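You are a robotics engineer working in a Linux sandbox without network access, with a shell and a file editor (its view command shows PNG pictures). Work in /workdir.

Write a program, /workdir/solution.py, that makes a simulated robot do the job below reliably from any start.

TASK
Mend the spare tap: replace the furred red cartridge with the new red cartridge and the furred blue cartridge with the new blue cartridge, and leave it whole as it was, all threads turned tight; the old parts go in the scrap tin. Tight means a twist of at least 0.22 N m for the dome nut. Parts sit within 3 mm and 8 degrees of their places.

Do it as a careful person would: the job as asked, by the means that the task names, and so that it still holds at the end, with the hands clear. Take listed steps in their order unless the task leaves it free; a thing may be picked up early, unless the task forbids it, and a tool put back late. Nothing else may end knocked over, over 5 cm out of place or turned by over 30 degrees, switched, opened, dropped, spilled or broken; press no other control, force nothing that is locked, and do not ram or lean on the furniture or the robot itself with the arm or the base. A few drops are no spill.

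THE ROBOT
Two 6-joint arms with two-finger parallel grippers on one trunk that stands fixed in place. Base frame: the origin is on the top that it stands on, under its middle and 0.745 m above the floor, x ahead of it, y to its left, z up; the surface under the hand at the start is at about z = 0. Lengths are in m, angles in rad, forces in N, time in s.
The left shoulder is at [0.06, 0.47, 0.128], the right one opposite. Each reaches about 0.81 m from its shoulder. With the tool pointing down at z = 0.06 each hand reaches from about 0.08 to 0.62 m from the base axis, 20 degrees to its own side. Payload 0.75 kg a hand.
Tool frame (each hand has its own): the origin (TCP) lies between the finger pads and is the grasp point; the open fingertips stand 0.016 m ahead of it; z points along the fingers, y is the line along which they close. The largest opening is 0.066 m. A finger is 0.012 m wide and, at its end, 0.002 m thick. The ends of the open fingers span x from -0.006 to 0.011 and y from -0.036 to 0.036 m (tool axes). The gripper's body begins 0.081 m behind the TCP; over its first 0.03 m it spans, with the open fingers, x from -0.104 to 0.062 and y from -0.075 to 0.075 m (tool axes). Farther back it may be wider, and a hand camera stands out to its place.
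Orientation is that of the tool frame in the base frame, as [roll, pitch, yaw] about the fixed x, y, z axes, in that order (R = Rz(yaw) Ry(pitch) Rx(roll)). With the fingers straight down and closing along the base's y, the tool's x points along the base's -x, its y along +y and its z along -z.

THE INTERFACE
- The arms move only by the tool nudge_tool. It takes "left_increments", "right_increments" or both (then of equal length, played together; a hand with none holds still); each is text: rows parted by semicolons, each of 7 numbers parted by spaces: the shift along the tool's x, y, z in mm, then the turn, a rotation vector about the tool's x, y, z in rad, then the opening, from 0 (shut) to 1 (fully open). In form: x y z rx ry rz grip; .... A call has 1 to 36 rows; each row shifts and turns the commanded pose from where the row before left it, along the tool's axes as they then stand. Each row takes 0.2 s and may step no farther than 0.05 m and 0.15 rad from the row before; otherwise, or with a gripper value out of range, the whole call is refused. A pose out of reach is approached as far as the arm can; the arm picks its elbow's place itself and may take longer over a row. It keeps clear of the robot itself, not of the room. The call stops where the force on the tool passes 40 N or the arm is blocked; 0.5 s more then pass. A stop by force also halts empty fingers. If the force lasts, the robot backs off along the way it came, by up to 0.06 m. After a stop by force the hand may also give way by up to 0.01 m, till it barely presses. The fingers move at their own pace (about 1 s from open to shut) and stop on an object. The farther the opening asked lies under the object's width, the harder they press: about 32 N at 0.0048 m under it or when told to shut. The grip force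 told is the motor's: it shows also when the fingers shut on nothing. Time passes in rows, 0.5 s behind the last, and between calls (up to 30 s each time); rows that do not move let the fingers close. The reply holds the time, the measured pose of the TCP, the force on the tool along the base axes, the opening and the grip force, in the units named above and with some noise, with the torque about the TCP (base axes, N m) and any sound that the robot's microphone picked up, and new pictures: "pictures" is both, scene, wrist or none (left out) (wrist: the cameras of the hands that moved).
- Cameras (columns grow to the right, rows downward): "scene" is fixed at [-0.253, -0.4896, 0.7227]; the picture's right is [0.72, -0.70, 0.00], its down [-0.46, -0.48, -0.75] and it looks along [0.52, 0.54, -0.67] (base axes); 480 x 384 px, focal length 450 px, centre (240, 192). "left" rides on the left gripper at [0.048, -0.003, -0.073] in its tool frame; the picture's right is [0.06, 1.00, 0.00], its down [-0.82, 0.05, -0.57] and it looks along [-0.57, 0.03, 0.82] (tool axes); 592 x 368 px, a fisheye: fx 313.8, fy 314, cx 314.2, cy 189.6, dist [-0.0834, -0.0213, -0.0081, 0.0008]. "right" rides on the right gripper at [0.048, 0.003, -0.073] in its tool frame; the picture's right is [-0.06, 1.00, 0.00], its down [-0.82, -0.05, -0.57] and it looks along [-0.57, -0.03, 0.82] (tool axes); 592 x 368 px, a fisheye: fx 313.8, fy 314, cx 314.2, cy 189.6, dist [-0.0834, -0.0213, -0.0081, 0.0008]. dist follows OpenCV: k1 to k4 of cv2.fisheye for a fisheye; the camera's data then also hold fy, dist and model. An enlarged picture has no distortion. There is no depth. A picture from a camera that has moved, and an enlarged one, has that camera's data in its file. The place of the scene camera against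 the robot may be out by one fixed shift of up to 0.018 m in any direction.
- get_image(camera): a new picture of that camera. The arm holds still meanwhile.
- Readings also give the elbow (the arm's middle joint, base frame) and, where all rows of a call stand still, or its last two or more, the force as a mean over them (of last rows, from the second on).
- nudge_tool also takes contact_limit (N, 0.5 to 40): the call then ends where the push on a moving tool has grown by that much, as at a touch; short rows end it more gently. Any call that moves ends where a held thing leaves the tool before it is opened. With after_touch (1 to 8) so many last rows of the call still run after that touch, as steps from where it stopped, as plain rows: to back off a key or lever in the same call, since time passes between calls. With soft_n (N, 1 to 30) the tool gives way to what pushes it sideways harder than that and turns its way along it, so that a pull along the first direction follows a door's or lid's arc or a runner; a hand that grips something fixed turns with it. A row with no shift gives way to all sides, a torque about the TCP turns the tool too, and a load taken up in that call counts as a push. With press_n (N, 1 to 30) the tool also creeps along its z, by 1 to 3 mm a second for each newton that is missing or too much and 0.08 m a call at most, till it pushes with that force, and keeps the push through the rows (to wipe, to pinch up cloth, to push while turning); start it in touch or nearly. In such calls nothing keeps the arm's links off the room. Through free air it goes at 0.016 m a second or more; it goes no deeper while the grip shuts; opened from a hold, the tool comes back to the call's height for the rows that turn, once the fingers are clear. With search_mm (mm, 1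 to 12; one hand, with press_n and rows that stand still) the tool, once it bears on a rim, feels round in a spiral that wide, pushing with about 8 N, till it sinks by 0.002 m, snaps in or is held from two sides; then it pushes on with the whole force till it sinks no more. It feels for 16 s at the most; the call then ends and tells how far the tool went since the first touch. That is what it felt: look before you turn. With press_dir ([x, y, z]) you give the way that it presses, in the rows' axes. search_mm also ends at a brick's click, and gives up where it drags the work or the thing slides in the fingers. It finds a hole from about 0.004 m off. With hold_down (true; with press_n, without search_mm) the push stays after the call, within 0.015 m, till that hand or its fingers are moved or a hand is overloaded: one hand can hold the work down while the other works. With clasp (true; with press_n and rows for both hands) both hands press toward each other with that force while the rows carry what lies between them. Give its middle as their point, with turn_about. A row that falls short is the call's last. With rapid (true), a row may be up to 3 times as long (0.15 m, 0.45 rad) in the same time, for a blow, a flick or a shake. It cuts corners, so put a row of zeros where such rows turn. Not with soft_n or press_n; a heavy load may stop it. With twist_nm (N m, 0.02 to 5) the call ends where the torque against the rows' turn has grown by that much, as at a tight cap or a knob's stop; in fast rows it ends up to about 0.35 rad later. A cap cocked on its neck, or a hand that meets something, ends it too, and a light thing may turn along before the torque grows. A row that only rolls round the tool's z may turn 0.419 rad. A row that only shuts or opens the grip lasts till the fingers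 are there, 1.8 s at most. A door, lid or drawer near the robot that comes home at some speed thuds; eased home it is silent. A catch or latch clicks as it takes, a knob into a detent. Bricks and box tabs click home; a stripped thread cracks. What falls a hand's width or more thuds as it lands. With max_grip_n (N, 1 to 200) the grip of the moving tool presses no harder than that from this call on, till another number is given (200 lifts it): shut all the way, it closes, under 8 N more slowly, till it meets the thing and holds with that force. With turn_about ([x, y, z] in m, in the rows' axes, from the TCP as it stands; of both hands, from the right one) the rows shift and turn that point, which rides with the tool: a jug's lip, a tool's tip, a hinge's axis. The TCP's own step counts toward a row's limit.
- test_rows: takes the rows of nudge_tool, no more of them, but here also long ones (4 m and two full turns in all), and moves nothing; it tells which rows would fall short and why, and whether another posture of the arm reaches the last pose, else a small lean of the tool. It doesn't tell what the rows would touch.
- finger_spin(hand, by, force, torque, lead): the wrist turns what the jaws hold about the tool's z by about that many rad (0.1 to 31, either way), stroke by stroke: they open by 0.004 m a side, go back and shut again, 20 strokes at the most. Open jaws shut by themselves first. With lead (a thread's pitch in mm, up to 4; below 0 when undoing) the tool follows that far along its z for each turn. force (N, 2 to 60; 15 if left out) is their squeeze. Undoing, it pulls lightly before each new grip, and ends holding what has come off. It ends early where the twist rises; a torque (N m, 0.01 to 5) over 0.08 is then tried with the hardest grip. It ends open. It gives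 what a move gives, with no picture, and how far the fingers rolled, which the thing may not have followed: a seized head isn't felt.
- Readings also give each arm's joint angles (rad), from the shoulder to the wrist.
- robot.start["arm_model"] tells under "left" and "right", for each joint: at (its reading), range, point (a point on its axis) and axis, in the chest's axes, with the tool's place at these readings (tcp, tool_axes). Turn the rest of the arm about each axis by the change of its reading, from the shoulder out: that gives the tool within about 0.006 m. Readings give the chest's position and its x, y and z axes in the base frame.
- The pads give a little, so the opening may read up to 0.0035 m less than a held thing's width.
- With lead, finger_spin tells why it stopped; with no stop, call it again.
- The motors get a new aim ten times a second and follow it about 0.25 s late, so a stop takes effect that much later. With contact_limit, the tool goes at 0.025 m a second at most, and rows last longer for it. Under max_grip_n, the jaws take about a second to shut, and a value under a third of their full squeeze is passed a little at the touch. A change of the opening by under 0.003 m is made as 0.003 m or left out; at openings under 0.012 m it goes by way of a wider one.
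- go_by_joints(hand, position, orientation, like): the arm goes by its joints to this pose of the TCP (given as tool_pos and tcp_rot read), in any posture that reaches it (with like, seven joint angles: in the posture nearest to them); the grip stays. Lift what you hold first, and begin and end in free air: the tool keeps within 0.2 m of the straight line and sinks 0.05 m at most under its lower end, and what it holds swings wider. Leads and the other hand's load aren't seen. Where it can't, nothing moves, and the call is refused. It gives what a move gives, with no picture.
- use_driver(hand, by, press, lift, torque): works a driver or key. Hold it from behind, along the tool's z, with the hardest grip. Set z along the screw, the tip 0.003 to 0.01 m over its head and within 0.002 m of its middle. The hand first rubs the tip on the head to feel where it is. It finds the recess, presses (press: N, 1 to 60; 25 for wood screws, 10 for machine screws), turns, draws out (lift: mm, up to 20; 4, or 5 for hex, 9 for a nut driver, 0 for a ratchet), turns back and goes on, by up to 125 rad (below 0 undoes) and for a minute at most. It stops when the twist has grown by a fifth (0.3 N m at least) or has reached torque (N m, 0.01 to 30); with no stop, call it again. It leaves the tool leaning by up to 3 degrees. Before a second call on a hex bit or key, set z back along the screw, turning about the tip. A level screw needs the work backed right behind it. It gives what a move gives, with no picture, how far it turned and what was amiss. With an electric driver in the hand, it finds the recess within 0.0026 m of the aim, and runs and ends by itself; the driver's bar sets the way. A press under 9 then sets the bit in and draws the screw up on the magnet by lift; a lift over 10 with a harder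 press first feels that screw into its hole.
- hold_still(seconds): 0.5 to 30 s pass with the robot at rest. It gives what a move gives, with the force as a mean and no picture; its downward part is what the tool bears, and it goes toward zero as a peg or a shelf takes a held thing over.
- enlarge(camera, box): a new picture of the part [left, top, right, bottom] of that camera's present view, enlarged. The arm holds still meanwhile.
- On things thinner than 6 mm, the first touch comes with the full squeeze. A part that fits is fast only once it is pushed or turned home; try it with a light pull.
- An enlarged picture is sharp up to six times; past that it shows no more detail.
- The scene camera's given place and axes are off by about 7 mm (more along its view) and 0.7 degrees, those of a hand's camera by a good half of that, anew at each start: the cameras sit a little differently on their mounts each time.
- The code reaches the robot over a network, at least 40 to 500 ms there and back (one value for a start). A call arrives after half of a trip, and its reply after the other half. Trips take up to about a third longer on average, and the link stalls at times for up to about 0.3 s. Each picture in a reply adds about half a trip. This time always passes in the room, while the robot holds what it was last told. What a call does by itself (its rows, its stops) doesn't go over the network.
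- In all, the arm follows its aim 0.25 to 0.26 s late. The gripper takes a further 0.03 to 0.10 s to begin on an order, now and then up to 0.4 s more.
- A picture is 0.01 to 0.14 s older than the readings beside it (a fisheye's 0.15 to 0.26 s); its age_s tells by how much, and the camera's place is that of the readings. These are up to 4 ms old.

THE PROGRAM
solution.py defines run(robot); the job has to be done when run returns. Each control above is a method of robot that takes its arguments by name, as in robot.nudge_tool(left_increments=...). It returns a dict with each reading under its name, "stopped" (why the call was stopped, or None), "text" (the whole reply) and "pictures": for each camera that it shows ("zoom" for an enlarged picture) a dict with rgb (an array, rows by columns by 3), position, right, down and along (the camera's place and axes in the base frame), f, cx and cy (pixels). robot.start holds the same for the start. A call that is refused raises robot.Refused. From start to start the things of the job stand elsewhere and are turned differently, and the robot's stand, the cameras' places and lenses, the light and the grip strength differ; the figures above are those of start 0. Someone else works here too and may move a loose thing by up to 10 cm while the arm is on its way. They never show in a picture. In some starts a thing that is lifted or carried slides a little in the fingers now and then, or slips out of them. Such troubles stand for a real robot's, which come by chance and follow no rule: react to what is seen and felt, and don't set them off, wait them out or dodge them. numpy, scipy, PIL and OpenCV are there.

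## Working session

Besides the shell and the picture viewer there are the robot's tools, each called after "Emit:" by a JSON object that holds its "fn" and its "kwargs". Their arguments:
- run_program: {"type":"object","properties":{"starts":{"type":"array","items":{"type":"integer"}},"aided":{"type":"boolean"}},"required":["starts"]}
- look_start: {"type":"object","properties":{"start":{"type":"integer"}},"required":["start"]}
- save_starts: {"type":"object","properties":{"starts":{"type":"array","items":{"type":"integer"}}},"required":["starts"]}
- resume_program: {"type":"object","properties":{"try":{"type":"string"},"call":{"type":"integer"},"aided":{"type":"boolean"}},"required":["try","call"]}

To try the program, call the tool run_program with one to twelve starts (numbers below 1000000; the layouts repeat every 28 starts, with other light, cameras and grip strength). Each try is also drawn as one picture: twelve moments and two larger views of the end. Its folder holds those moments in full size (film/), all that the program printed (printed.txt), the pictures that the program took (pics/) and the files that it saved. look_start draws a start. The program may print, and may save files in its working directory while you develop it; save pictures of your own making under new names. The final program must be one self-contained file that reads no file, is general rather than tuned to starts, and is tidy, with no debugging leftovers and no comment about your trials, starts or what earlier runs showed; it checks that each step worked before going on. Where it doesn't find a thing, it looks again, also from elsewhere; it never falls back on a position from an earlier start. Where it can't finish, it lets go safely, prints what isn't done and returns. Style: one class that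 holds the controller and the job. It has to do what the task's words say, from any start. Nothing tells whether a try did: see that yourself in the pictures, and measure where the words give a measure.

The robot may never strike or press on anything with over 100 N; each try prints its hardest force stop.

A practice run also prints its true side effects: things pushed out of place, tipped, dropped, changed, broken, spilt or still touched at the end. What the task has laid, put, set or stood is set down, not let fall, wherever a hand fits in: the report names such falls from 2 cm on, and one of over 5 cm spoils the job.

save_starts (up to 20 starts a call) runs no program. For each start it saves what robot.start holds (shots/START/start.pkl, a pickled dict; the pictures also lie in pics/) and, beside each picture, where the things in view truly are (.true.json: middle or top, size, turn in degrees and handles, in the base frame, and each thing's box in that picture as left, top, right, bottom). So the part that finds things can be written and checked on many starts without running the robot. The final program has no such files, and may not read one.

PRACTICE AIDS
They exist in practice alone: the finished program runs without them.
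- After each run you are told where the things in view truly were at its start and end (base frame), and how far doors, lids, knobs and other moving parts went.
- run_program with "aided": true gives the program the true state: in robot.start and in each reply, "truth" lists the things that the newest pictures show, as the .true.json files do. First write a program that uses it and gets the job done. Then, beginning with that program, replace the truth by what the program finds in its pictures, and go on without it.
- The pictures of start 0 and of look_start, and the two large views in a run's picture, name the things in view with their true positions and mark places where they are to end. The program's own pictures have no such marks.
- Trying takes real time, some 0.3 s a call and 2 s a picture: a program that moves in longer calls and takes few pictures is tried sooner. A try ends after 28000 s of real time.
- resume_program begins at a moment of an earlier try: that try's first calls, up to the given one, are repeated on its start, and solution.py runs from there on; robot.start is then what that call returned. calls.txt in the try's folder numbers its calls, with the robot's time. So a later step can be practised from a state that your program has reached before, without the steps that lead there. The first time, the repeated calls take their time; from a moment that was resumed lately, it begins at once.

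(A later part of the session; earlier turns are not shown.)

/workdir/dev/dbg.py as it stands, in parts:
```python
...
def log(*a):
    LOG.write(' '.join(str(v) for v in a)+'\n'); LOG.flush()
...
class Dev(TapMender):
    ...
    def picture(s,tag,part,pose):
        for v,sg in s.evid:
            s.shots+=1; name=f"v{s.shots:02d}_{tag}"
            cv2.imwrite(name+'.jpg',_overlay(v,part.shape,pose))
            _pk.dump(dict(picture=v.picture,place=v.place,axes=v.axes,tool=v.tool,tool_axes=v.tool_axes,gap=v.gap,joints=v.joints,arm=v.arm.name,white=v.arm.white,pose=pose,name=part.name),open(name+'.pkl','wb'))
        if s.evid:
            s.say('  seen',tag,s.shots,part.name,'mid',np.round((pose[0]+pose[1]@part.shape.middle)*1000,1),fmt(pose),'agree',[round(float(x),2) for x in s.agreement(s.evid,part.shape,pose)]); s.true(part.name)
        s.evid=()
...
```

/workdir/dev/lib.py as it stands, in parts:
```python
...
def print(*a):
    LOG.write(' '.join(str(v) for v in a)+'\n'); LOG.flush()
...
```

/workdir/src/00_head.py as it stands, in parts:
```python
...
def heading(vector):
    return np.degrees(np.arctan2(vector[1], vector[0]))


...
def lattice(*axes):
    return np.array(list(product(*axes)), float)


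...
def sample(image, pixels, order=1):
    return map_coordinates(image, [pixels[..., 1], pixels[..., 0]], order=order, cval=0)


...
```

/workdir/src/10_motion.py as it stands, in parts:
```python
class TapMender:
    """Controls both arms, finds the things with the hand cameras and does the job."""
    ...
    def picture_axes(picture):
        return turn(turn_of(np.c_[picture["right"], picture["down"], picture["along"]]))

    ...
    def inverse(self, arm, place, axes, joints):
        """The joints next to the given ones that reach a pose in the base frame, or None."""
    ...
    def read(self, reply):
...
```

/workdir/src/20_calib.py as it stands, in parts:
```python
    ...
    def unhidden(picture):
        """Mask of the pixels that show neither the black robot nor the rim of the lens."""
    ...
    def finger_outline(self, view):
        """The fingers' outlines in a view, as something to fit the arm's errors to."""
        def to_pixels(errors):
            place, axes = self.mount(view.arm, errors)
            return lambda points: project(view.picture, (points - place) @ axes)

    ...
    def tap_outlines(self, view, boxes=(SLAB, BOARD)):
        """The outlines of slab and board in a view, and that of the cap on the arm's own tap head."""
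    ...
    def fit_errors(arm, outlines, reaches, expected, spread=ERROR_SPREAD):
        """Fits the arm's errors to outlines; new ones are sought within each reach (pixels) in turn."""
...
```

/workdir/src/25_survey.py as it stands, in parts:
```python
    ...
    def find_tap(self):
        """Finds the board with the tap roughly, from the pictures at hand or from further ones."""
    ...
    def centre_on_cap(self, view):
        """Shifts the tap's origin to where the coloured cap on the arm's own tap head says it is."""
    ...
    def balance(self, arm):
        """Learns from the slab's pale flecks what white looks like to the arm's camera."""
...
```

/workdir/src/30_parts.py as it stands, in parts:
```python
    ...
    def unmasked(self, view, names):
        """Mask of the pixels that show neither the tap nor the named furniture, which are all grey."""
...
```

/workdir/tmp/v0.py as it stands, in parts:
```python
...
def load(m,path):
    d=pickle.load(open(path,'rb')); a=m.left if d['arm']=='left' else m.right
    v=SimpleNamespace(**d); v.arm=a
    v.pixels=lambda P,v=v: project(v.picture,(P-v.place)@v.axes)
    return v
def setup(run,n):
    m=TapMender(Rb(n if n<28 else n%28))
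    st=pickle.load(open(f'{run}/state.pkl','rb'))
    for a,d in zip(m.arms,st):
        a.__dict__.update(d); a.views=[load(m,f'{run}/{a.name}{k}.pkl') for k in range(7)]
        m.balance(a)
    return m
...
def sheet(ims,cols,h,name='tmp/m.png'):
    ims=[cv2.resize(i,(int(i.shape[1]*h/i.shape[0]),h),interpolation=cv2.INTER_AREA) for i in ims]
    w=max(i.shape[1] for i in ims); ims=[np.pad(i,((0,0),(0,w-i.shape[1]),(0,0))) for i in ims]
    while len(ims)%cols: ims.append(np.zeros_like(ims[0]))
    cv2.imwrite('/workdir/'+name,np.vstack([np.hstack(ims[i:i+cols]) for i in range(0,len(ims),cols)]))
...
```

```bash
cd /workdir && sed -n 75,105p src/10_motion.py | head -5; sed -n 1,60p src/10_motion.py; ls runs/027_start5 runs/027_start5/pics | head -80
```

```text
        """The share of the arm's full length that poses call for."""
        wrist = place - arm.hand_length * axes[..., 2]
        return np.linalg.norm(wrist - self.in_tap_frame(arm, arm.points[1]), axis=-1) / arm.span

    def within_reach(self, arm, place, axes):
class TapMender:
    """Controls both arms, finds the things with the hand cameras and does the job."""

    def __init__(self, robot):
        self.robot = robot
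        self.left, self.right = self.arms = [self.make_arm("left", 1), self.make_arm("right", -1)]
        self.parts, self.furniture, self.heard = [], {}, set()
        self.read(robot.start)

    # ------------------------------------------------------------------ kinematics

    def make_arm(self, name, side):
        start = self.robot.start
        model, picture = start["arm_model"][name], start["pictures"][name]
        chest, axes = np.array(start["chest position"]), np.array(start["chest axes"])
        tool = Rotation.from_euler("xyz", start[name + "_tcp_rot"]).as_matrix()
        shoulder, elbow, wrist = np.array(model["point"])[[1, 3, 5]]
        # One arm counts its rolling joints the other way round.
        sense = np.sign(model["axis"][0][2]) ** np.array([1, 0, 0, 1, 0, 1])
        return SimpleNamespace(
            name=name, side=side, colour="red" if side > 0 else "blue", grip=1.0, load=None, width=0.0, aside=False,
            span=np.linalg.norm(elbow - shoulder) + np.linalg.norm(wrist - elbow),
            hand_length=np.linalg.norm(model["tcp"] - wrist),
            sense=sense, at=np.array(model["at"])[JOINTS] * sense, limits=np.array(model["range"])[JOINTS],
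            points=np.array(model["point"])[JOINTS] @ axes + chest,
            axes=unit(np.array(model["axis"])[JOINTS] @ axes) * sense[:, None],
            tcp=np.array(model["tcp"]) @ axes + chest,
            tool=turn(turn_of((np.array(model["tool_axes"]) @ axes).T)),
            camera_place=tool.T @ (picture["position"] - np.array(start[name + "_tool_pos"])),
            camera_axes=tool.T @ self.picture_axes(picture), lens=picture,
            # Joint offsets (6), shift and turn of the camera (3 + 3), the tap's origin and yaw (3 + 1).
            errors=np.zeros(16), expected=np.zeros(16), outlines=[], views=[], white=None,
            # Half of each joint's dead band, and where the command stands within it.
            play=np.radians([0.22, 0.8, 0.33, 0.22, 0.35, 0.35]), slack=np.zeros(6))

    @staticmethod
    def picture_axes(picture):
        return turn(turn_of(np.c_[picture["right"], picture["down"], picture["along"]]))

    @staticmethod
    def forward(arm, joints):
        """The tool's place, axes and Jacobian in the base frame."""
        rotation, shift, axes, points = np.eye(3), np.zeros(3), [], []
        for axis, point, step in zip(arm.axes, arm.points, turn(arm.axes * (joints - arm.at)[:, None])):
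            axes.append(rotation @ axis)
            points.append(rotation @ point + shift)
            shift = shift + rotation @ (point - step @ point)
            rotation = rotation @ step
        place = rotation @ arm.tcp + shift
        return place, rotation @ arm.tool, np.c_[np.cross(axes, place - np.array(points)), axes].T

    def inverse(self, arm, place, axes, joints):
        """The joints next to the given ones that reach a pose in the base frame, or None."""
        for _ in range(40):
            now, now_axes, jacobian = self.forward(arm, joints)
            error = np.r_[place - now, turn_of(axes @ now_axes.T)]
            if np.abs(error).max() < 1e-5:
                return joints
            step = np.linalg.solve(jacobian.T @ jacobian + 1e-6 * np.eye(6), jacobian.T @ error)
            joints = joints + step / max(1, np.abs(step).max() / 0.4)
runs/027_start5:
calls.txt
film
film.png
log.txt
pics
printed.txt
solution.py
start.pkl
step0.pkl

runs/027_start5/pics:
000_left.json
000_left.png
000_right.json
000_right.png
000_scene.json
000_scene.png
006_zoom.json
006_zoom.png
010_zoom.json
010_zoom.png
013_left.json
013_left.png
017_left.json
017_left.png
025_zoom.json
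025_zoom.png
029_zoom.json
029_zoom.png
032_left.json
032_left.png
036_left.json
036_left.png
039_left.json
039_left.png
043_left.json
043_left.png
047_left.json
047_left.png
057_left.json
057_left.png
061_left.json
061_left.png
067_zoom.json
067_zoom.png
071_zoom.json
071_zoom.png
075_right.json
075_right.png
078_right.json
078_right.png
082_right.json
082_right.png
086_right.json
086_right.png
090_right.json
090_right.png
100_right.json
100_right.png
103_right.json
103_right.png
109_right.json
109_right.png
112_right.json
112_right.png
116_right.json
116_right.png
119_right.json
119_right.png
125_left.json
125_left.png
129_left.json
129_left.png
132_left.json
132_left.png
136_left.json
136_left.png
141_left.json
141_left.png
```

```bash
cd /workdir && cat tmp/mont.py tmp/off.py tmp/v0.py; python3 tmp/mont.py tmp/m.png 3 368 runs/027_start5/pics/{013,017,032,036,039,061}_left.png runs/027_start1/pics/{013,017,032}_left.png
```

```text
import sys,cv2,numpy as np
# usage: mont.py out cols height files...
out,cols,h=sys.argv[1],int(sys.argv[2]),int(sys.argv[3])
ims=[]
for f in sys.argv[4:]:
    im=cv2.imread(f)
    if im is None: print('missing',f); continue
    s=h/im.shape[0]; im=cv2.resize(im,(int(im.shape[1]*s),h),interpolation=cv2.INTER_AREA if s<1 else cv2.INTER_CUBIC)
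    cv2.putText(im,f.split('/')[-1][:-4],(3,13),cv2.FONT_HERSHEY_SIMPLEX,0.45,(0,255,255),1)
    ims.append(im)
w=max(i.shape[1] for i in ims)
ims=[np.pad(i,((0,0),(0,w-i.shape[1]),(0,0))) for i in ims]
while len(ims)%cols: ims.append(np.zeros_like(ims[0]))
cv2.imwrite(out,np.vstack([np.hstack(ims[i:i+cols]) for i in range(0,len(ims),cols)]))
import pickle,sys,glob,numpy as np,cv2,json
src=''.join(open(f).read() for f in sorted(glob.glob('/workdir/src/[0-8]*.py')))
exec(src)
np.set_printoptions(precision=2,suppress=True,linewidth=200)
class Rb:
    def __init__(s,n): s.start=pickle.load(open(f'/workdir/shots/{n}/start.pkl','rb'))
exec(open('/workdir/tmp/off.py').read())
def load(m,path):
    d=pickle.load(open(path,'rb')); a=m.left if d['arm']=='left' else m.right
    v=SimpleNamespace(**d); v.arm=a
    v.pixels=lambda P,v=v: project(v.picture,(P-v.place)@v.axes)
    return v
def setup(run,n):
    m=TapMender(Rb(n if n<28 else n%28))
    st=pickle.load(open(f'{run}/state.pkl','rb'))
    for a,d in zip(m.arms,st):
        a.__dict__.update(d); a.views=[load(m,f'{run}/{a.name}{k}.pkl') for k in range(7)]
        m.balance(a)
    return m
def overlay(v,shape,place,axes,img=None):
    img=np.ascontiguousarray(v.picture['rgb'][:,:,::-1]) if img is None else img
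    px=v.pixels(shape.points@axes.T+place)
    for sp in shape.spans: cv2.polylines(img,[cv2.convexHull(np.rint(px[sp]*16).astype(np.int32))],True,(0,255,255),1,cv2.LINE_AA,4)
    return img
def sheet(ims,cols,h,name='tmp/m.png'):
    ims=[cv2.resize(i,(int(i.shape[1]*h/i.shape[0]),h),interpolation=cv2.INTER_AREA) for i in ims]
    w=max(i.shape[1] for i in ims); ims=[np.pad(i,((0,0),(0,w-i.shape[1]),(0,0))) for i in ims]
    while len(ims)%cols: ims.append(np.zeros_like(ims[0]))
    cv2.imwrite('/workdir/'+name,np.vstack([np.hstack(ims[i:i+cols]) for i in range(0,len(ims),cols)]))
def grey(s): return cv2.cvtColor(((s+1)*127).astype(np.uint8),cv2.COLOR_GRAY2BGR)
missing runs/027_start1/pics/013_left.png
missing runs/027_start1/pics/017_left.png
missing runs/027_start1/pics/032_left.png[ WARN:0@0.094] global loadsave.cpp:275 findDecoder imread_('runs/027_start1/pics/013_left.png'): can't open/read file: check file path/integrity
[ WARN:0@0.094] global loadsave.cpp:275 findDecoder imread_('runs/027_start1/pics/017_left.png'): can't open/read file: check file path/integrity
[ WARN:0@0.094] global loadsave.cpp:275 findDecoder imread_('runs/027_start1/pics/032_left.png'): can't open/read file: check file path/integrity
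```

View /workdir/tmp/m.png

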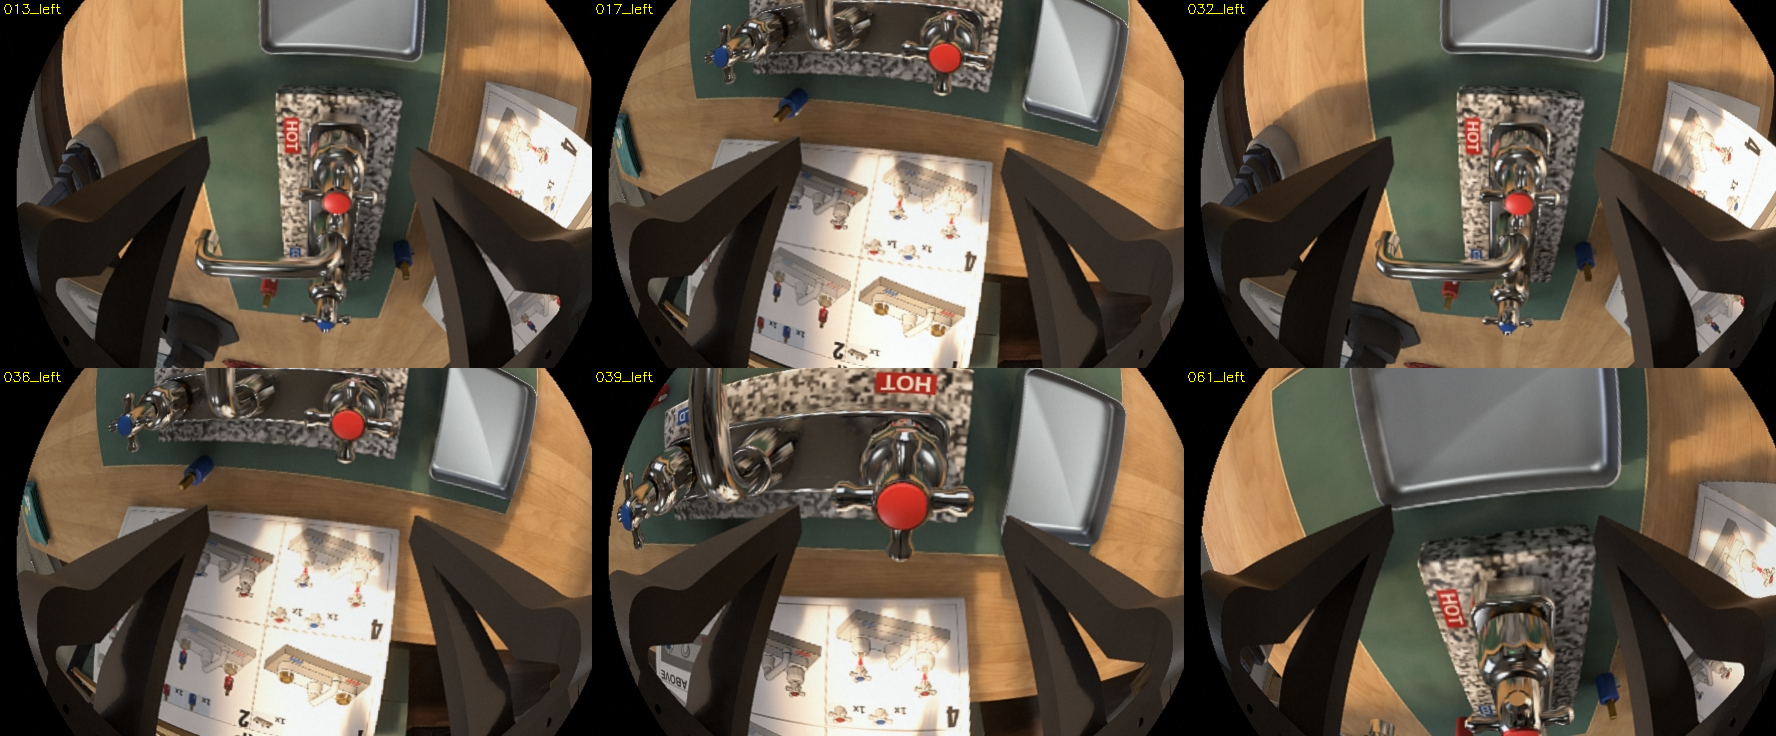

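```bash
cd /workdir && ls runs | tr '\n' ' '; echo; ls runs/*/state.pkl | tr '\n' ' '; ls shots | tr '\n' ' '; du -sh runs; df -h . | tail -1; for i in 0 1 2 3 4 5; do ls runs/027_start$i/pics | wc -l; done
```

```text
002_start1 004_start0 005_start0 006_start0 006_start3 006_start5 006_start7 007_start5 008_start8 009_start8 010_start8 011_start8 012_start8 013_start8 014_start8 015_start8 016_start8 017_start8 018_start8 019_start0 019_start19 019_start4 019_start6 020_start8 021_start8 022_start8 023_start8 024_start8 025_start8 026_start8 027_start0 027_start1 027_start2 027_start3 027_start4 027_start5 
runs/008_start8/state.pkl runs/009_start8/state.pkl runs/010_start8/state.pkl runs/011_start8/state.pkl runs/012_start8/state.pkl runs/013_start8/state.pkl runs/015_start8/state.pkl runs/017_start8/state.pkl runs/018_start8/state.pkl runs/019_start0/state.pkl runs/019_start19/state.pkl runs/019_start4/state.pkl runs/019_start6/state.pkl 0 1 10 11 12 13 14 15 16 17 18 19 2 20 21 22 23 24 25 26 27 28 29 3 4 5 6 7 8 9 1.2G	runs
/dev/vda        252G  2.6G   79G   4% /
52
164
52
154
166
438
```

```bash
cd /workdir && grep -B12 -A8 "TROUBLE the left arm cannot" runs/027_start1/log.txt | cut -c1-250; echo; grep -B8 -A8 "TROUBLE the right arm cannot" runs/027_start3/log.txt | cut -c1-250; echo;  grep -m1 -B10 "TROUBLE" runs/027_start0/log.txt | cut -c1-250;  grep -m1 -B10 "TROUBLE" runs/027_start2/log.txt | cut -c1-250
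```

```text
[260 t=543]   audit carried furred red cartridge [-0.2 -0.1 -1.7] tilt 1 1 gap 0.0068
[262 t=545]   in hand [ 0.  -0.  59.9] yaw=0.1 z=[ -0.    0.  -57.3] -> [ 0.9  0.2 58.9] yaw=0.2 z=[ -0.1  -0.1 -57.3]
[262 t=545]   seen hand 5 furred red cartridge mid [ 34.7 241.9  81.4] [ 34.4 243.8  50.5] yaw=-90.3 z=[ 0.7  0.2 57.3] agree [0.35]
        T furred red cartridge [ 35. 243.  82.] yaw -90.0 tilt 1
[270 t=560]   drive [ 35.1 246.   81.7] to [ 34.9 245.8  59.9] 0:78.6(1.9,6) 0:75.6(0.2,3) 0:72.4(0.3,5) 0:71.7(0.8,15) 2:71.7(0.9,14) 4:71.7(0.8,13)
[270 t=560]   short 11.8 l p=[ 35.6 245.8  71.6] e=[-0.5  0.2 90.5] F=[ 5.4 -2.   9.3] Mz=0.05 gap=6.8 gf=33.0
[272 t=563]   put [ 35.9 244.7  13. ] yaw=-89.7 z=[-0.   0.  57.3]
[272 t=563] ===== 6 fitting the new red cartridge cpu 29
[272 t=563] take left new red cartridge [-138.4  111.2   68.2] yaw=-54.5 z=[  0.    0.  -57.3]
[277 t=576]   moved by [-0.2  1.3  0. ]
[277 t=576]   seen take 6 new red cartridge mid [-139.7  114.1   39.9] [-138.6  112.5    9. ] yaw=123.9 z=[-0.  -0.  57.3] agree [0.77]
        T new red cartridge [-140.  113.   40.] yaw 126.0 tilt 0
[277 t=576] TROUBLE the left arm cannot reach [-0.1  0.1  0.1]
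[277 t=576] recover
[288 t=601]   seen insp 8 new red cartridge mid [-139.7  114.4   39.5] [-138.6  112.7    8.7] yaw=124.5 z=[ 0.   0.  57.3] agree [0.77, 0.74]
        T new red cartridge [-140.  113.   40.] yaw 126.0 tilt 0
[288 t=601] take left new red cartridge [-138.6  112.7   67.9] yaw=124.5 z=[  0.   -0.  -57.3]
[292 t=611]   moved by [ 0.5 -0.3  0. ]
[292 t=611]   seen take 9 new red cartridge mid [-139.3  114.    39.5] [-138.1  112.4    8.7] yaw=124.9 z=[ 0.   0.  57.3] agree [0.76]
        T new red cartridge [-140.  113.   40.] yaw 126.0 tilt 0
[296 t=619]   shut     l p=[-138.4  112.6   69.7] e=[ -0.1  -0.2 -55.2] F=[ 2.1 -4.2  0.1] Mz=0.06 gap=6.8 gf=32.6

[617 t=1082]   drive [ -1.3 -90.5 120.9] to [  0.  -90.  145.2] 0:123.9(1.0,-4) 0:125.9(1.2,-6) 0:127.0(1.1,-9) 0:127.5(1.2,-10) 2:132.4(1.4,-4) 0:136.5(1.5,-9) 0:141.2(3.3,-8) 0:143.6(2.5,-9) 0:145.6(0.5,-2)
[617 t=1082]   short -0.4 r p=[ -0.3 -90.6 145.6] e=[-0.2  0.2  0.3] F=[ 1.9  3.6 -4.3] Mz=-0.03 gap=6.9 gf=32.9
[618 t=1083] ===== 13 scrapping the furred blue cartridge cpu 38
[618 t=1083] put_down right furred blue cartridge [-140.   88.    9.] yaw=90.1 z=[ 0.  -0.  57.3]
[621 t=1091]   audit carried furred blue cartridge [-1.9  0.4  0.2] tilt 1 1 gap 0.0069
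[623 t=1092]   in hand [ 0.  -0.  57.9] yaw=0.2 z=[ -0.    0.  -57.3] -> [ 0.5 -0.2 56.9] yaw=-0.3 z=[ -1.1   0.1 -57.3]
[623 t=1092]   seen hand 13 furred blue cartridge mid [-137.6   91.8   79.1] [-137.2   90.4   48.3] yaw=90.7 z=[-0.8 -1.  57.3] agree [0.33]
        T furred blue cartridge [-137.   90.   78.] yaw 90.0 tilt 1
[623 t=1092] TROUBLE the right arm cannot reach [-0.1  0.1  0.1]
[623 t=1092] recover
[626 t=1096] put_down right furred blue cartridge [-140.   88.    9.] yaw=90.7 z=[-0.  -0.  57.3]
[629 t=1100]   audit carried furred blue cartridge [-1.5  1.1  1.3] tilt 4 4 gap 0.0069
[631 t=1101]   in hand [ 0.5 -0.2 56.9] yaw=-0.3 z=[ -1.1   0.1 -57.3] -> [ 0.6 -0.2 56.9] yaw=-0.3 z=[ -1.3   0.2 -57.3]
[631 t=1101]   seen hand 14 furred blue cartridge mid [-139.1   92.4   85.4] [-138.8   92.5   54.5] yaw=90.4 z=[-0.5 -3.8 57.2] agree [0.33]
        T furred blue cartridge [-138.   91.   84.] yaw 90.0 tilt 4
[638 t=1111]   drive [-140.1   88.9   71. ] to [-140.    88.7   53.9] 0:67.1(0.6,6) 0:67.1(0.5,5) 2:66.8(0.3,12) 4:66.8(0.4,4)
[638 t=1111]   short 12.9 r p=[-140.1   89.4   66.9] e=[  0.2  -1.2 -89.7] F=[1.2 2.  8.3] Mz=-0.02 gap=6.9 gf=32.9

[68 t=102] candidates new blue cartridge ['[114.7   2.7  11.5] yaw=95.5 z=[51.  -0.8 26.1]']
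[68 t=102] ===== 1 fetching the new red cartridge cpu 27
[75 t=141]   seen insp 2 new red cartridge mid [-129.5 -220.9   39.6] [-127.7 -221.8    8.7] yaw=152.3 z=[ 0.   0.  57.3] agree [0.76, 0.79]
        T new red cartridge [-130. -221.   40.] yaw 152.0 tilt 0
[75 t=141] take right new red cartridge [-127.7 -221.8   67.9] yaw=-27.7 z=[ -0.    0.  -57.3]
[79 t=147]   moved by [-0.3  0.4  0. ]
[79 t=147]   seen take 3 new red cartridge mid [-129.8 -220.5   39.6] [-128.  -221.4    8.7] yaw=154.1 z=[ 0.   0.  57.3] agree [0.81]
        T new red cartridge [-130. -221.   40.] yaw 152.0 tilt 0
[84 t=154]   shut     r p=[-128.5 -222.3   66. ] e=[  0.2   0.1 154.7] F=[ 0.6 -2.4  3.1] Mz=0.01 gap=7.0 gf=32.6
[85 t=155] put_down right new red cartridge [-140.9  133.2    9. ] yaw=62.3 z=[ 0.   0.  57.3]
[85 t=155] TROUBLE the right arm has no clear way to [-0.1  0.1  0.1]
[68 t=104] ===== 1 fetching the new red cartridge cpu 23
[75 t=138]   seen insp 2 new red cartridge mid [ -88.5 -197.6   40.1] [ -88.7 -195.6    9.3] yaw=-83.5 z=[ 0.   0.  57.3] agree [0.76, 0.77]
        T new red cartridge [ -89. -198.   40.] yaw -83.0 tilt 0
[75 t=138] take right new red cartridge [ -88.7 -195.6   68.5] yaw=-173.5 z=[ 14.7   1.7 -55.3]
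[79 t=150]   moved by [0.3 0.5 0. ]
[79 t=150]   seen take 3 new red cartridge mid [ -88.2 -197.1   40.1] [ -88.5 -195.1    9.3] yaw=-82.3 z=[ 0.   0.  57.3] agree [0.79]
        T new red cartridge [ -89. -198.   40.] yaw -83.0 tilt 0
[90 t=166]   settle 10 calls miss 1.59
[91 t=168]   shut     r p=[ -88.1 -193.6   72. ] e=[  0.8 -15.5   7.2] F=[ 4.7 10.3 -0.3] Mz=-0.05 gap=6.7 gf=32.9
[92 t=169] put_down right new red cartridge [-141.8  135.8    9. ] yaw=-23.5 z=[ 0.   0.  57.3]
[92 t=169] TROUBLE the right arm has no clear way to [-0.1  0.1  0.1]
```

```bash
cd /workdir && cat tmp/p1.py; sed -n 60,76p src/10_motion.py; cat runs/027_start5/pics/013_left.json; echo; cat runs/027_start5/pics/006_zoom.json; head -20 runs/027_start5/calls.txt | cut -c1-150
```

```text
exec(open('/workdir/tmp/v0.py').read())
import time
def fmt(pose):
    p,A=pose; return f"{np.round(p*1000)} yaw={heading(A[:,0]):.0f} z={np.round(A[:,2]*57.3)}"
for n in (0,4,6,19):
    run=f'runs/019_start{n}'; m=setup(run,n); T,O=pickle.load(open(run+'/truth.pkl','rb'))
    views=m.left.views+m.right.views
    m.find_leaflet(views); m.find_tin(views)
    for c in ('red','blue'):
        part=m.add_part(c,CARTRIDGE,c,'loose'); t=T[f'new {c} cartridge']; C=np.array(t['centre'])-O
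        ev=[(v,m.signs(v,part)) for v in (load(m,f'{run}/{c}{k}.pkl') for k in range(2))]
        part.pose=m.fit_anyhow(ev,CARTRIDGE,C,.005); part.sure=True
        print(n,c,fmt(part.pose),m.agreement(ev,CARTRIDGE,part.pose))
    def take(arm,part,grip): print('   take',arm.name,fmt(compose(part.pose,grip))); m.g=grip; m.p=part
    def put(arm,pose): print('   put',fmt(pose),'tool',fmt(compose(pose,m.g)),round(time.time()-t0,1)); m.p.pose=pose
    m.take=take; m.put_down=put
    for a,part in zip(m.arms,m.parts):
        t0=time.time()
        try: g=m.bring(a,part); print('  final',a.name,fmt(compose(part.pose,g)))
        except Trouble as e: print('TROUBLE',e)
            joints = joints + step / max(1, np.abs(step).max() / 0.4)
        return None

    def pose(self, arm, joints=None, errors=None):
        """The tool's true place and axes in the tap's frame."""
        errors = arm.errors if errors is None else errors
        place, axes, _ = self.forward(arm, (arm.joints if joints is None else joints) + errors[:6])
        back = turn(-errors[15] * UP)
        return back @ (place - errors[12:15]), back @ axes

    @staticmethod
    def in_tap_frame(arm, point):
        return (point - arm.errors[12:15]) @ turn(arm.errors[15] * UP)

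    def stretch(self, arm, place, axes):
        """The share of the arm's full length that poses call for."""
        wrist = place - arm.hand_length * axes[..., 2]
{"position": [0.3477, 0.1689, 0.3173], "right": [0.9994, 0.0342, -0.0068], "down": [0.032, -0.8227, 0.5675], "along": [0.0139, -0.5674, -0.8233], "f": 313.8, "cx": 314.2, "cy": 189.6, "fy": 314.0, "dist": [-0.0834, -0.0213, -0.0081, 0.0008], "model": "fisheye", "age_s": 0.245}
{"position": [0.2915, 0.2594, 0.2859], "right": [-0.0402, 0.999, 0.0205], "down": [0.9731, 0.0345, 0.2278], "along": [0.2269, 0.0292, -0.9734], "f": 498.0, "cx": 292.3, "cy": 339.4, "age_s": 0.25}1 3.0 s nudge_tool
2 6.1 s nudge_tool
3 7.5 s nudge_tool
4 8.6 s hold_still
5 8.8 s enlarge
6 10.4 s nudge_tool
7 11.5 s hold_still
8 11.7 s enlarge
9 15.2 s nudge_tool
10 16.3 s hold_still
11 16.4 s get_image
12 20.3 s nudge_tool
13 21.4 s hold_still
14 21.5 s get_image
15 22.8 s hold_still
16 23.9 s nudge_tool
17 24.7 s nudge_tool
18 27.7 s nudge_tool
19 29.2 s nudge_tool
20 30.3 s hold_still
```

```bash
cd /workdir && cat > tmp/c1.py <<'E'
exec(open('/workdir/tmp/v0.py').read())
class R: pass
run=sys.argv[1]
r=R(); r.start=pickle.load(open(run+'/start.pkl','rb')); m=TapMender(r); m.find_tap()
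a=m.left
def pic(name):
    p=json.load(open(f'{run}/pics/{name}.json')); p={k:(np.array(v) if isinstance(v,list) else v) for k,v in p.items()}
    p['rgb']=cv2.imread(f'{run}/pics/{name}.png')[:,:,::-1].copy(); return p
def view(name,gap):
    p=pic(name); A=m.picture_axes(p)@a.camera_axes.T; P=p['position']-A@a.camera_place
    w=a.at[0]+np.radians(heading(P-a.points[0])-heading(a.tcp-a.points[0]))
    a.joints=m.inverse(a,P,A,np.array([w,0,1.2,0,1.5,w-np.radians(heading(-A[:,0]))])); a.gap=gap
    return m.view(a,p)
names=sys.argv[2:]
a.errors=a.expected.copy(); print(a.errors[12:])
O=[m.finger_outline(view(n,g)) for n,g in zip(names,(.02,.066))]
m.fit_errors(a,O,[50,25,10,4],a.expected); print(a.errors[6:12]*[1e3,1e3,1e3,57,57,57],[(o.agreeing,len(o.points)) for o in O])
ims=[]
for k,n in enumerate(names[2:]):
    v=view(n,.066)
    if k==0: m.centre_on_cap(v); print(a.errors[12:])
    O+=m.tap_outlines(v)
    def draw(o,img,col):
        for p in o.to_pixels(a.errors)(o.edges()[0]): cv2.circle(img,tuple(np.rint(p).astype(int)),1,col,-1)
    img=np.ascontiguousarray(v.picture['rgb'][:,:,::-1]); 
    for o in O[-2:]: draw(o,img,(255,0,255))
    m.fit_errors(a,O,[14,8,4] if k else [24,20,14,8,4],a.expected)
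    for o in O[-2:]: draw(o,img,(0,255,255))
    ims.append(img)
    print(np.degrees(a.errors[:6]),a.errors[6:12]*[1e3,1e3,1e3,57,57,57],a.errors[12:],[(int(o.agreeing),len(o.points)) for o in O])
sheet(ims,3,368)
E
python3 tmp/c1.py runs/027_start5 006_zoom 010_zoom 013_left 017_left 039_left 043_left 047_left 057_left 061_left
```

```text
[ 0.35 -0.04  0.   -0.02]
[ 2.3   1.07 -0.64 -0.39  0.13  0.05] [(np.int64(49), 57), (np.int64(43), 46)]
[ 0.37 -0.05  0.   -0.02]
[ 0.07  0.09  0.11 -4.13  0.61  0.51] [ 2.56  0.89  0.56 -0.44  0.05 -0.04] [ 0.35 -0.06  0.   -0.  ] [(49, 56), (47, 50), (194, 209), (24, 24)]
[ 0.14  0.13  0.08 -4.06  0.48  1.57] [ 2.52  1.18  0.74 -0.28  0.1   0.03] [ 0.35 -0.06  0.   -0.02] [(49, 56), (47, 50), (197, 211), (24, 24), (118, 123), (24, 24)]
[ 0.11  0.01  0.22 -3.96  0.53  1.32] [ 2.61  1.14  0.82 -0.3   0.02  0.02] [ 0.35 -0.06  0.   -0.02] [(49, 56), (47, 50), (198, 212), (24, 24), (117, 121), (24, 24), (90, 109), (22, 22)]
[ 0.11 -0.31  0.69 -3.98  0.39  1.3 ] [ 2.67  0.93  1.25 -0.45  0.03 -0.01] [ 0.35 -0.06  0.   -0.02] [(48, 55), (47, 51), (193, 211), (24, 24), (117, 122), (24, 24), (93, 107), (21, 21), (67, 81), (15, 16)]
[ 0.11 -0.36  0.75 -3.99  0.4   1.23] [ 2.7   0.93  1.31 -0.45  0.04 -0.01] [ 0.35 -0.06 -0.   -0.02] [(48, 56), (46, 51), (191, 212), (24, 24), (115, 122), (24, 24), (95, 108), (21, 21), (67, 80), (16, 17), (200, 222), (24, 24)]
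[ 0.1  -0.44  0.8  -3.99  0.46  1.06] [ 2.78  0.97  1.63 -0.46 -0.01  0.03] [ 0.35 -0.06 -0.   -0.02] [(49, 58), (46, 50), (192, 212), (23, 24), (109, 122), (24, 24), (95, 107), (21, 21), (66, 79), (17, 18), (197, 222), (24, 24), (94, 113), (20, 24)]
[ 0.1  -0.52  0.69 -3.97  0.64  0.94] [ 2.79  0.99  1.71 -0.45 -0.03  0.04] [ 0.35 -0.06  0.   -0.01] [(49, 58), (47, 49), (194, 212), (24, 24), (116, 121), (24, 24), (96, 107), (21, 21), (66, 79), (17, 18), (194, 221), (24, 24), (94, 112), (20, 24), (149, 168), (5, 9)]
```

View /workdir/tmp/m.png

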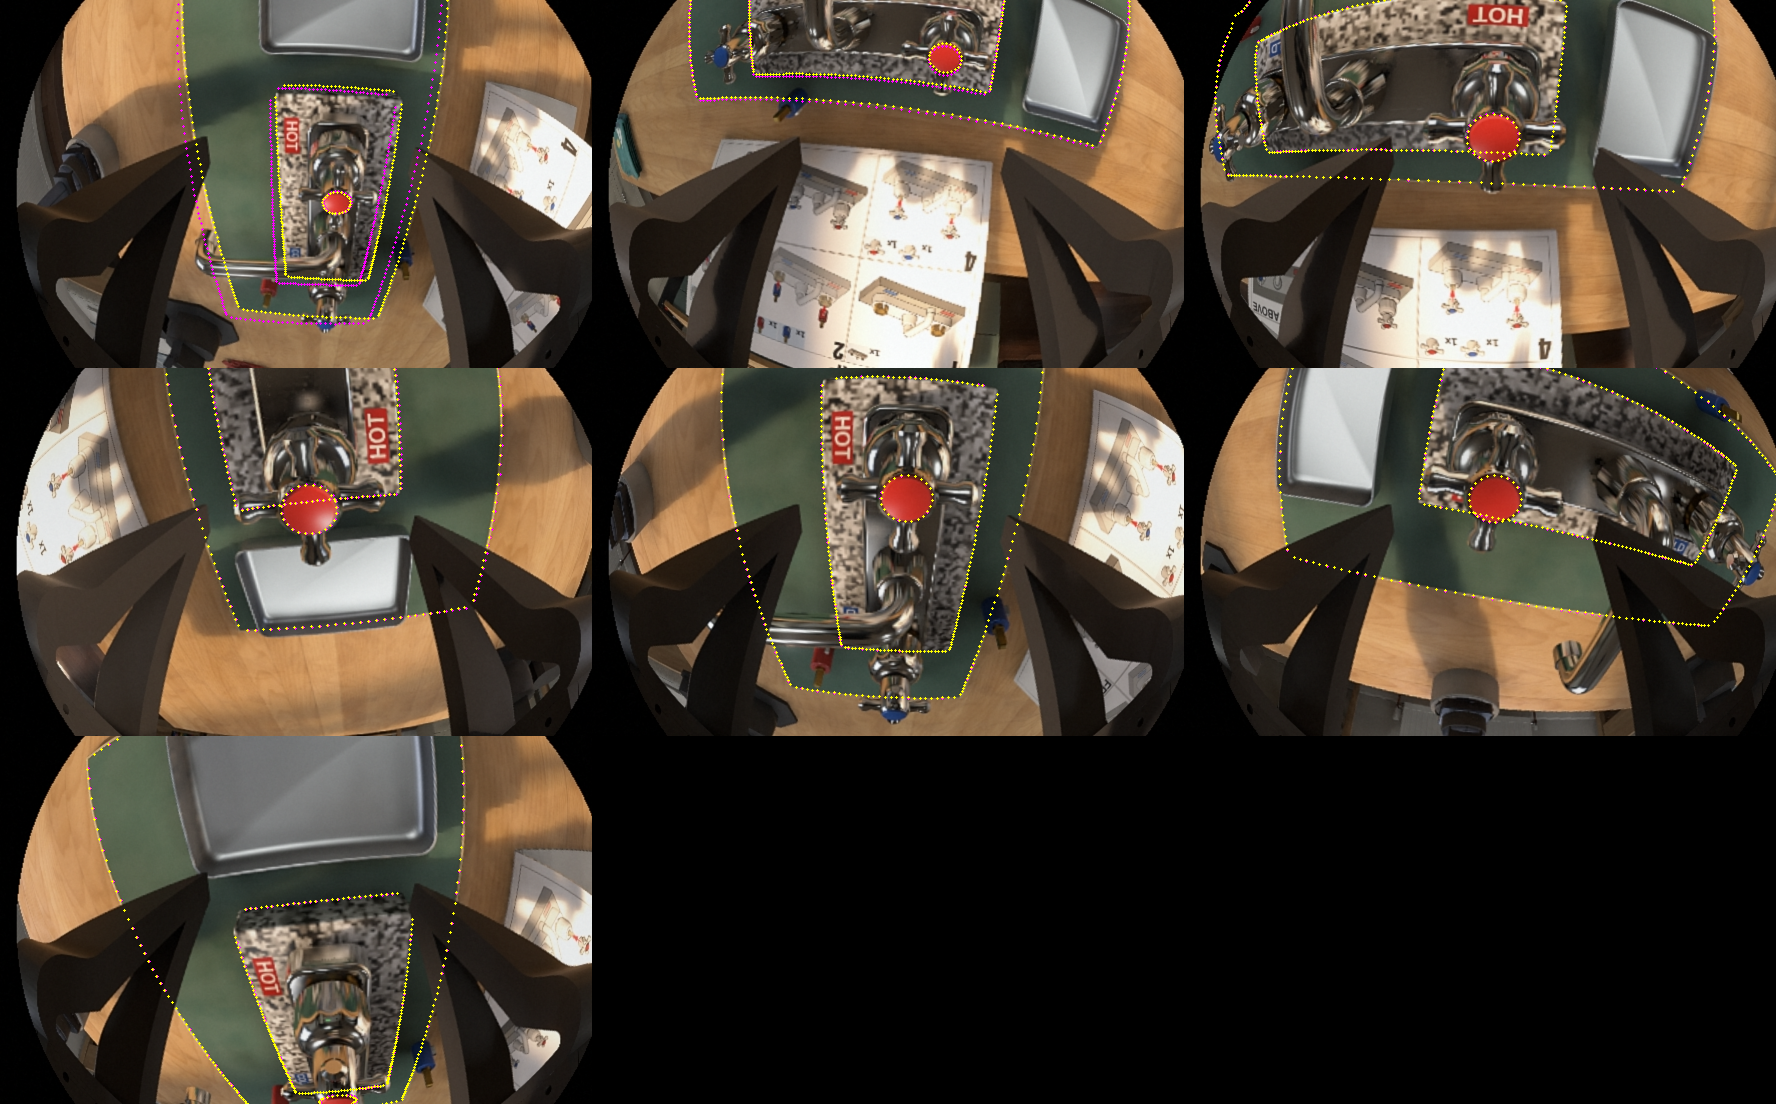

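```bash
cd /workdir && cat >> tmp/c1.py <<'E'
ims=[]
for o,n in zip(O[:2],names):
    img=np.ascontiguousarray(pic(n)['rgb'][:,:,::-1]); draw(o,img,(0,255,255))
    for p in o.seen: cv2.circle(img,tuple(np.rint(p).astype(int)),2,(0,0,255),-1)
    ims.append(img)
sheet(ims,2,600,'tmp/m2.png')
E
python3 tmp/c1.py runs/027_start5 006_zoom 010_zoom 013_left 017_left >/dev/null; python3 tmp/c1.py runs/027_start5 025_zoom 029_zoom 032_left 036_left; ls runs/027_start1/pics | head -20;  python3 tmp/c1.py runs/027_start5 006_zoom 010_zoom 013_left 017_left >/dev/null
```

```text
[ 0.35 -0.04  0.   -0.02]
[ 2.58  0.87  2.18 -0.46  0.19 -0.05] [(np.int64(45), 63), (np.int64(46), 49)]
[ 0.37 -0.05  0.   -0.02]
[ 0.08 -0.05  0.02 -4.21  0.71  0.48] [ 2.72  0.89  3.04 -0.44  0.15 -0.06] [ 0.35 -0.06 -0.   -0.  ] [(47, 65), (46, 51), (193, 213), (24, 24)]
[ 0.13 -0.01 -0.2  -4.1   0.93  1.5 ] [ 2.9   1.02  3.9  -0.34  0.05 -0.04] [ 0.35 -0.06  0.   -0.02] [(49, 63), (48, 59), (193, 214), (24, 24), (119, 124), (24, 24)]
000_left.json
000_left.png
000_right.json
000_right.png
000_scene.json
000_scene.png
006_zoom.json
006_zoom.png
010_zoom.json
010_zoom.png
014_left.json
014_left.png
018_left.json
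018_left.png
027_zoom.json
027_zoom.png
030_zoom.json
030_zoom.png
034_left.json
034_left.png
```

View /workdir/tmp/m2.png

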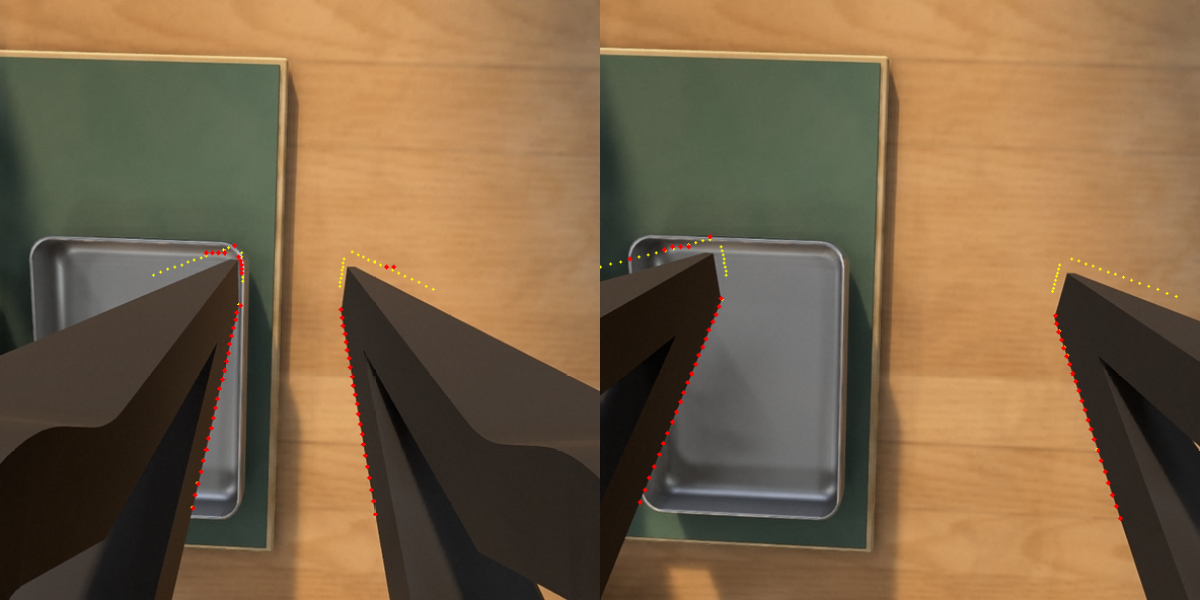

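```bash
cd /workdir && cat > tmp/c2.py <<'E'
exec(open('/workdir/tmp/v0.py').read())
import os
class R: pass
def replay(run):
    r=R(); r.start=pickle.load(open(run+'/start.pkl','rb')); m=TapMender(r); m.find_tap()
    files=sorted(f[:-5] for f in os.listdir(run+'/pics') if f.endswith('json') and not f.startswith('000'))
    def pic(name):
        p=json.load(open(f'{run}/pics/{name}.json')); p={k:(np.array(v) if isinstance(v,list) else v) for k,v in p.items()}
        p['rgb']=cv2.imread(f'{run}/pics/{name}.png')[:,:,::-1].copy(); return p
    for a in m.arms:
        def view(name,gap):
            p=pic(name); A=m.picture_axes(p)@a.camera_axes.T; P=p['position']-A@a.camera_place
            w=a.at[0]+np.radians(heading(P-a.points[0])-heading(a.tcp-a.points[0]))
            a.joints=m.inverse(a,P,A,np.array([w,0,1.2,0,1.5,w-np.radians(heading(-A[:,0]))])); a.gap=gap
            return m.view(a,p)
        i=next(i for i in range(len(files)) if all(f.endswith(a.name) for f in files[i:i+7]))
        names=files[i-2:i+7]; a.errors=a.expected.copy()
        O=[m.finger_outline(view(n,g)) for n,g in zip(names,(.02,.066))]
        m.fit_errors(a,O,[50,25,10,4],a.expected); V=[]
        for k,n in enumerate(names[2:]):
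            v=view(n,.066)
            if k==0: m.centre_on_cap(v)
            O+=m.tap_outlines(v); m.fit_errors(a,O,[14,8,4] if k else [24,20,14,8,4],a.expected); V.append(v)
        a.views=[m.view(a,v.picture,v.joints) for v in V]; m.balance(a)
        print(run,a.name,[(int(o.agreeing),len(o.points)) for o in O[:2]])
    return m
ms=[replay(f'runs/027_start{i}') for i in range(6)]+[setup(f'runs/019_start{n}',n) for n in (0,4,6,19)]
regions=dict(tin=lattice(np.linspace(-.05,.05,6),np.linspace(.2,.26,4),[.015]),board=lattice(np.linspace(-.15,-.09,4),np.r_[np.linspace(.05,.28,6),-np.linspace(.05,.28,6)],[.009]),
  wood=np.vstack([lattice(np.linspace(-.15,.1,6),(-.36,-.32,.32,.36),[0]),lattice([-.19,.12],np.linspace(-.3,.3,9),[0])]))
for m in ms:
  for a in m.arms:
    out=f'{a.name[0]} {np.round(a.white)}'
    for name,P in regions.items():
        C=[]
        for v in a.views:
            px=v.pixels(P); ok=(sample(m.unhidden(v.picture),px,0)>0)&(sample(m.unmasked(v,[]),px,0)>.9); px=px[ok].astype(int)
            C.append(cv2.GaussianBlur(v.picture['rgb'],(0,0),.7)[px[:,1],px[:,0]])
        C=np.log(np.vstack(C)/a.white+.02)
        if len(C)<10: out+=' '*44; continue
        w,c=C[:,0]-C[:,1],C[:,2]-C[:,1]
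        out+=f' {name} g{np.percentile(-(w+c)*50,[10,50,90]).round().astype(int)} t{np.percentile((w-c)*50,[10,50,90]).round().astype(int)}'
    print(out)
E
python3 tmp/c2.py
```

```text
runs/027_start0 left [(57, 67), (48, 67)]
runs/027_start0 right [(60, 60), (59, 61)]
runs/027_start1 left [(50, 60), (35, 61)]
runs/027_start1 right [(60, 60), (62, 62)]
runs/027_start2 left [(50, 62), (52, 62)]
runs/027_start2 right [(60, 60), (54, 62)]
runs/027_start3 left [(42, 52), (60, 60)]
runs/027_start3 right [(50, 59), (54, 60)]
runs/027_start4 left [(47, 59), (60, 61)]
runs/027_start4 right [(58, 62), (53, 60)]
runs/027_start5 left [(60, 60), (64, 68)]
runs/027_start5 right [(52, 60), (46, 61)]
l [185. 169. 148.] tin g[-2 -1  0] t[-11  -6  -2] board g[11 15 16] t[-7 -6 -4] wood g[4 6 7] t[22 27 31]
r [168. 151. 130.] tin g[-2 -1  0] t[-5 -3 -1] board g[15 16 18] t[-7 -6 -5] wood g[4 6 8] t[22 27 32]
l [167. 154. 135.] tin g[-2 -1 -1] t[-8 -4 -3] board g[15 16 18] t[-7 -6 -5] wood g[5 6 7] t[23 27 31]
r [167. 149. 134.] tin g[-2 -1  0] t[-4 -2 -2] board g[14 16 18] t[-6 -5 -4] wood g[5 6 7] t[23 27 32]
l [165. 159. 151.] tin g[-1  0  0] t[-4 -3 -3] board g[15 17 18] t[-7 -7 -6] wood g[4 6 7] t[23 26 30]
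r [192. 181. 169.] tin g[-1  0  0] t[-3 -3 -2] board g[14 16 17] t[-7 -7 -5] wood g[4 6 7] t[23 26 29]
l [154. 141. 126.] tin g[-1  0  0] t[-6 -5 -3] board g[15 17 19] t[-7 -6 -5] wood g[4 6 9] t[25 29 32]
r [146. 134. 122.] tin g[-1  0  1] t[-4 -3 -3] board g[15 17 19] t[-6 -5 -4] wood g[5 7 9] t[26 29 33]
l [156. 145. 146.] tin g[0 1 4] t[-5 -4 -3] board g[15 17 18] t[-9 -8 -7] wood g[4 5 6] t[21 26 29]
r [140. 137. 134.] tin g[-2 -1  0] t[-4 -3 -2] board g[14 16 18] t[-8 -7 -6] wood g[3 5 6] t[22 27 30]
l [184. 162. 143.] tin g[1 1 2] t[-13 -13 -12] board g[15 18 19] t[-17  -7  -4] wood g[3 5 8] t[11 21 26]
r [188. 167. 149.] tin g[1 1 1] t[-11 -11 -10] board g[15 16 18] t[-15  -6  -4] wood g[2 5 7] t[16 21 27]
l [185. 168. 149.] tin g[-1 -1  0] t[-11  -5  -1] board g[13 17 17] t[-7 -6 -2] wood g[4 6 8] t[23 28 31]
r [167. 151. 130.] tin g[-2 -1 -1] t[-4 -2 -1] board g[14 16 18] t[-7 -6 -4] wood g[4 6 8] t[23 27 31]
l [154. 145. 146.] tin g[-1  1  3] t[-5 -4 -3] board g[15 16 17] t[-8 -7 -7] wood g[3 5 6] t[21 26 30]
r [139. 136. 133.] tin g[-1 -1  0] t[-4 -3 -2] board g[15 16 18] t[-8 -7 -6] wood g[3 5 6] t[23 27 30]
l [159. 147. 135.] tin g[0 0 1] t[-8 -4 -3] board g[14 16 17] t[-11  -9  -7] wood g[4 6 7] t[21 25 31]
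r [136. 124. 113.] tin g[0 1 1] t[-2 -2 -1] board g[14 16 18] t[-11  -8  -6] wood g[3 6 7] t[22 27 33]
l [166. 154. 142.] tin g[0 0 0] t[-7 -4 -3] board g[15 17 18] t[-7 -6 -5] wood g[5 6 7] t[23 27 31]
r [145. 134. 122.] tin g[-1 -1 -1] t[-5 -3 -2] board g[15 16 18] t[-7 -6 -5] wood g[5 6 7] t[24 27 30]
```

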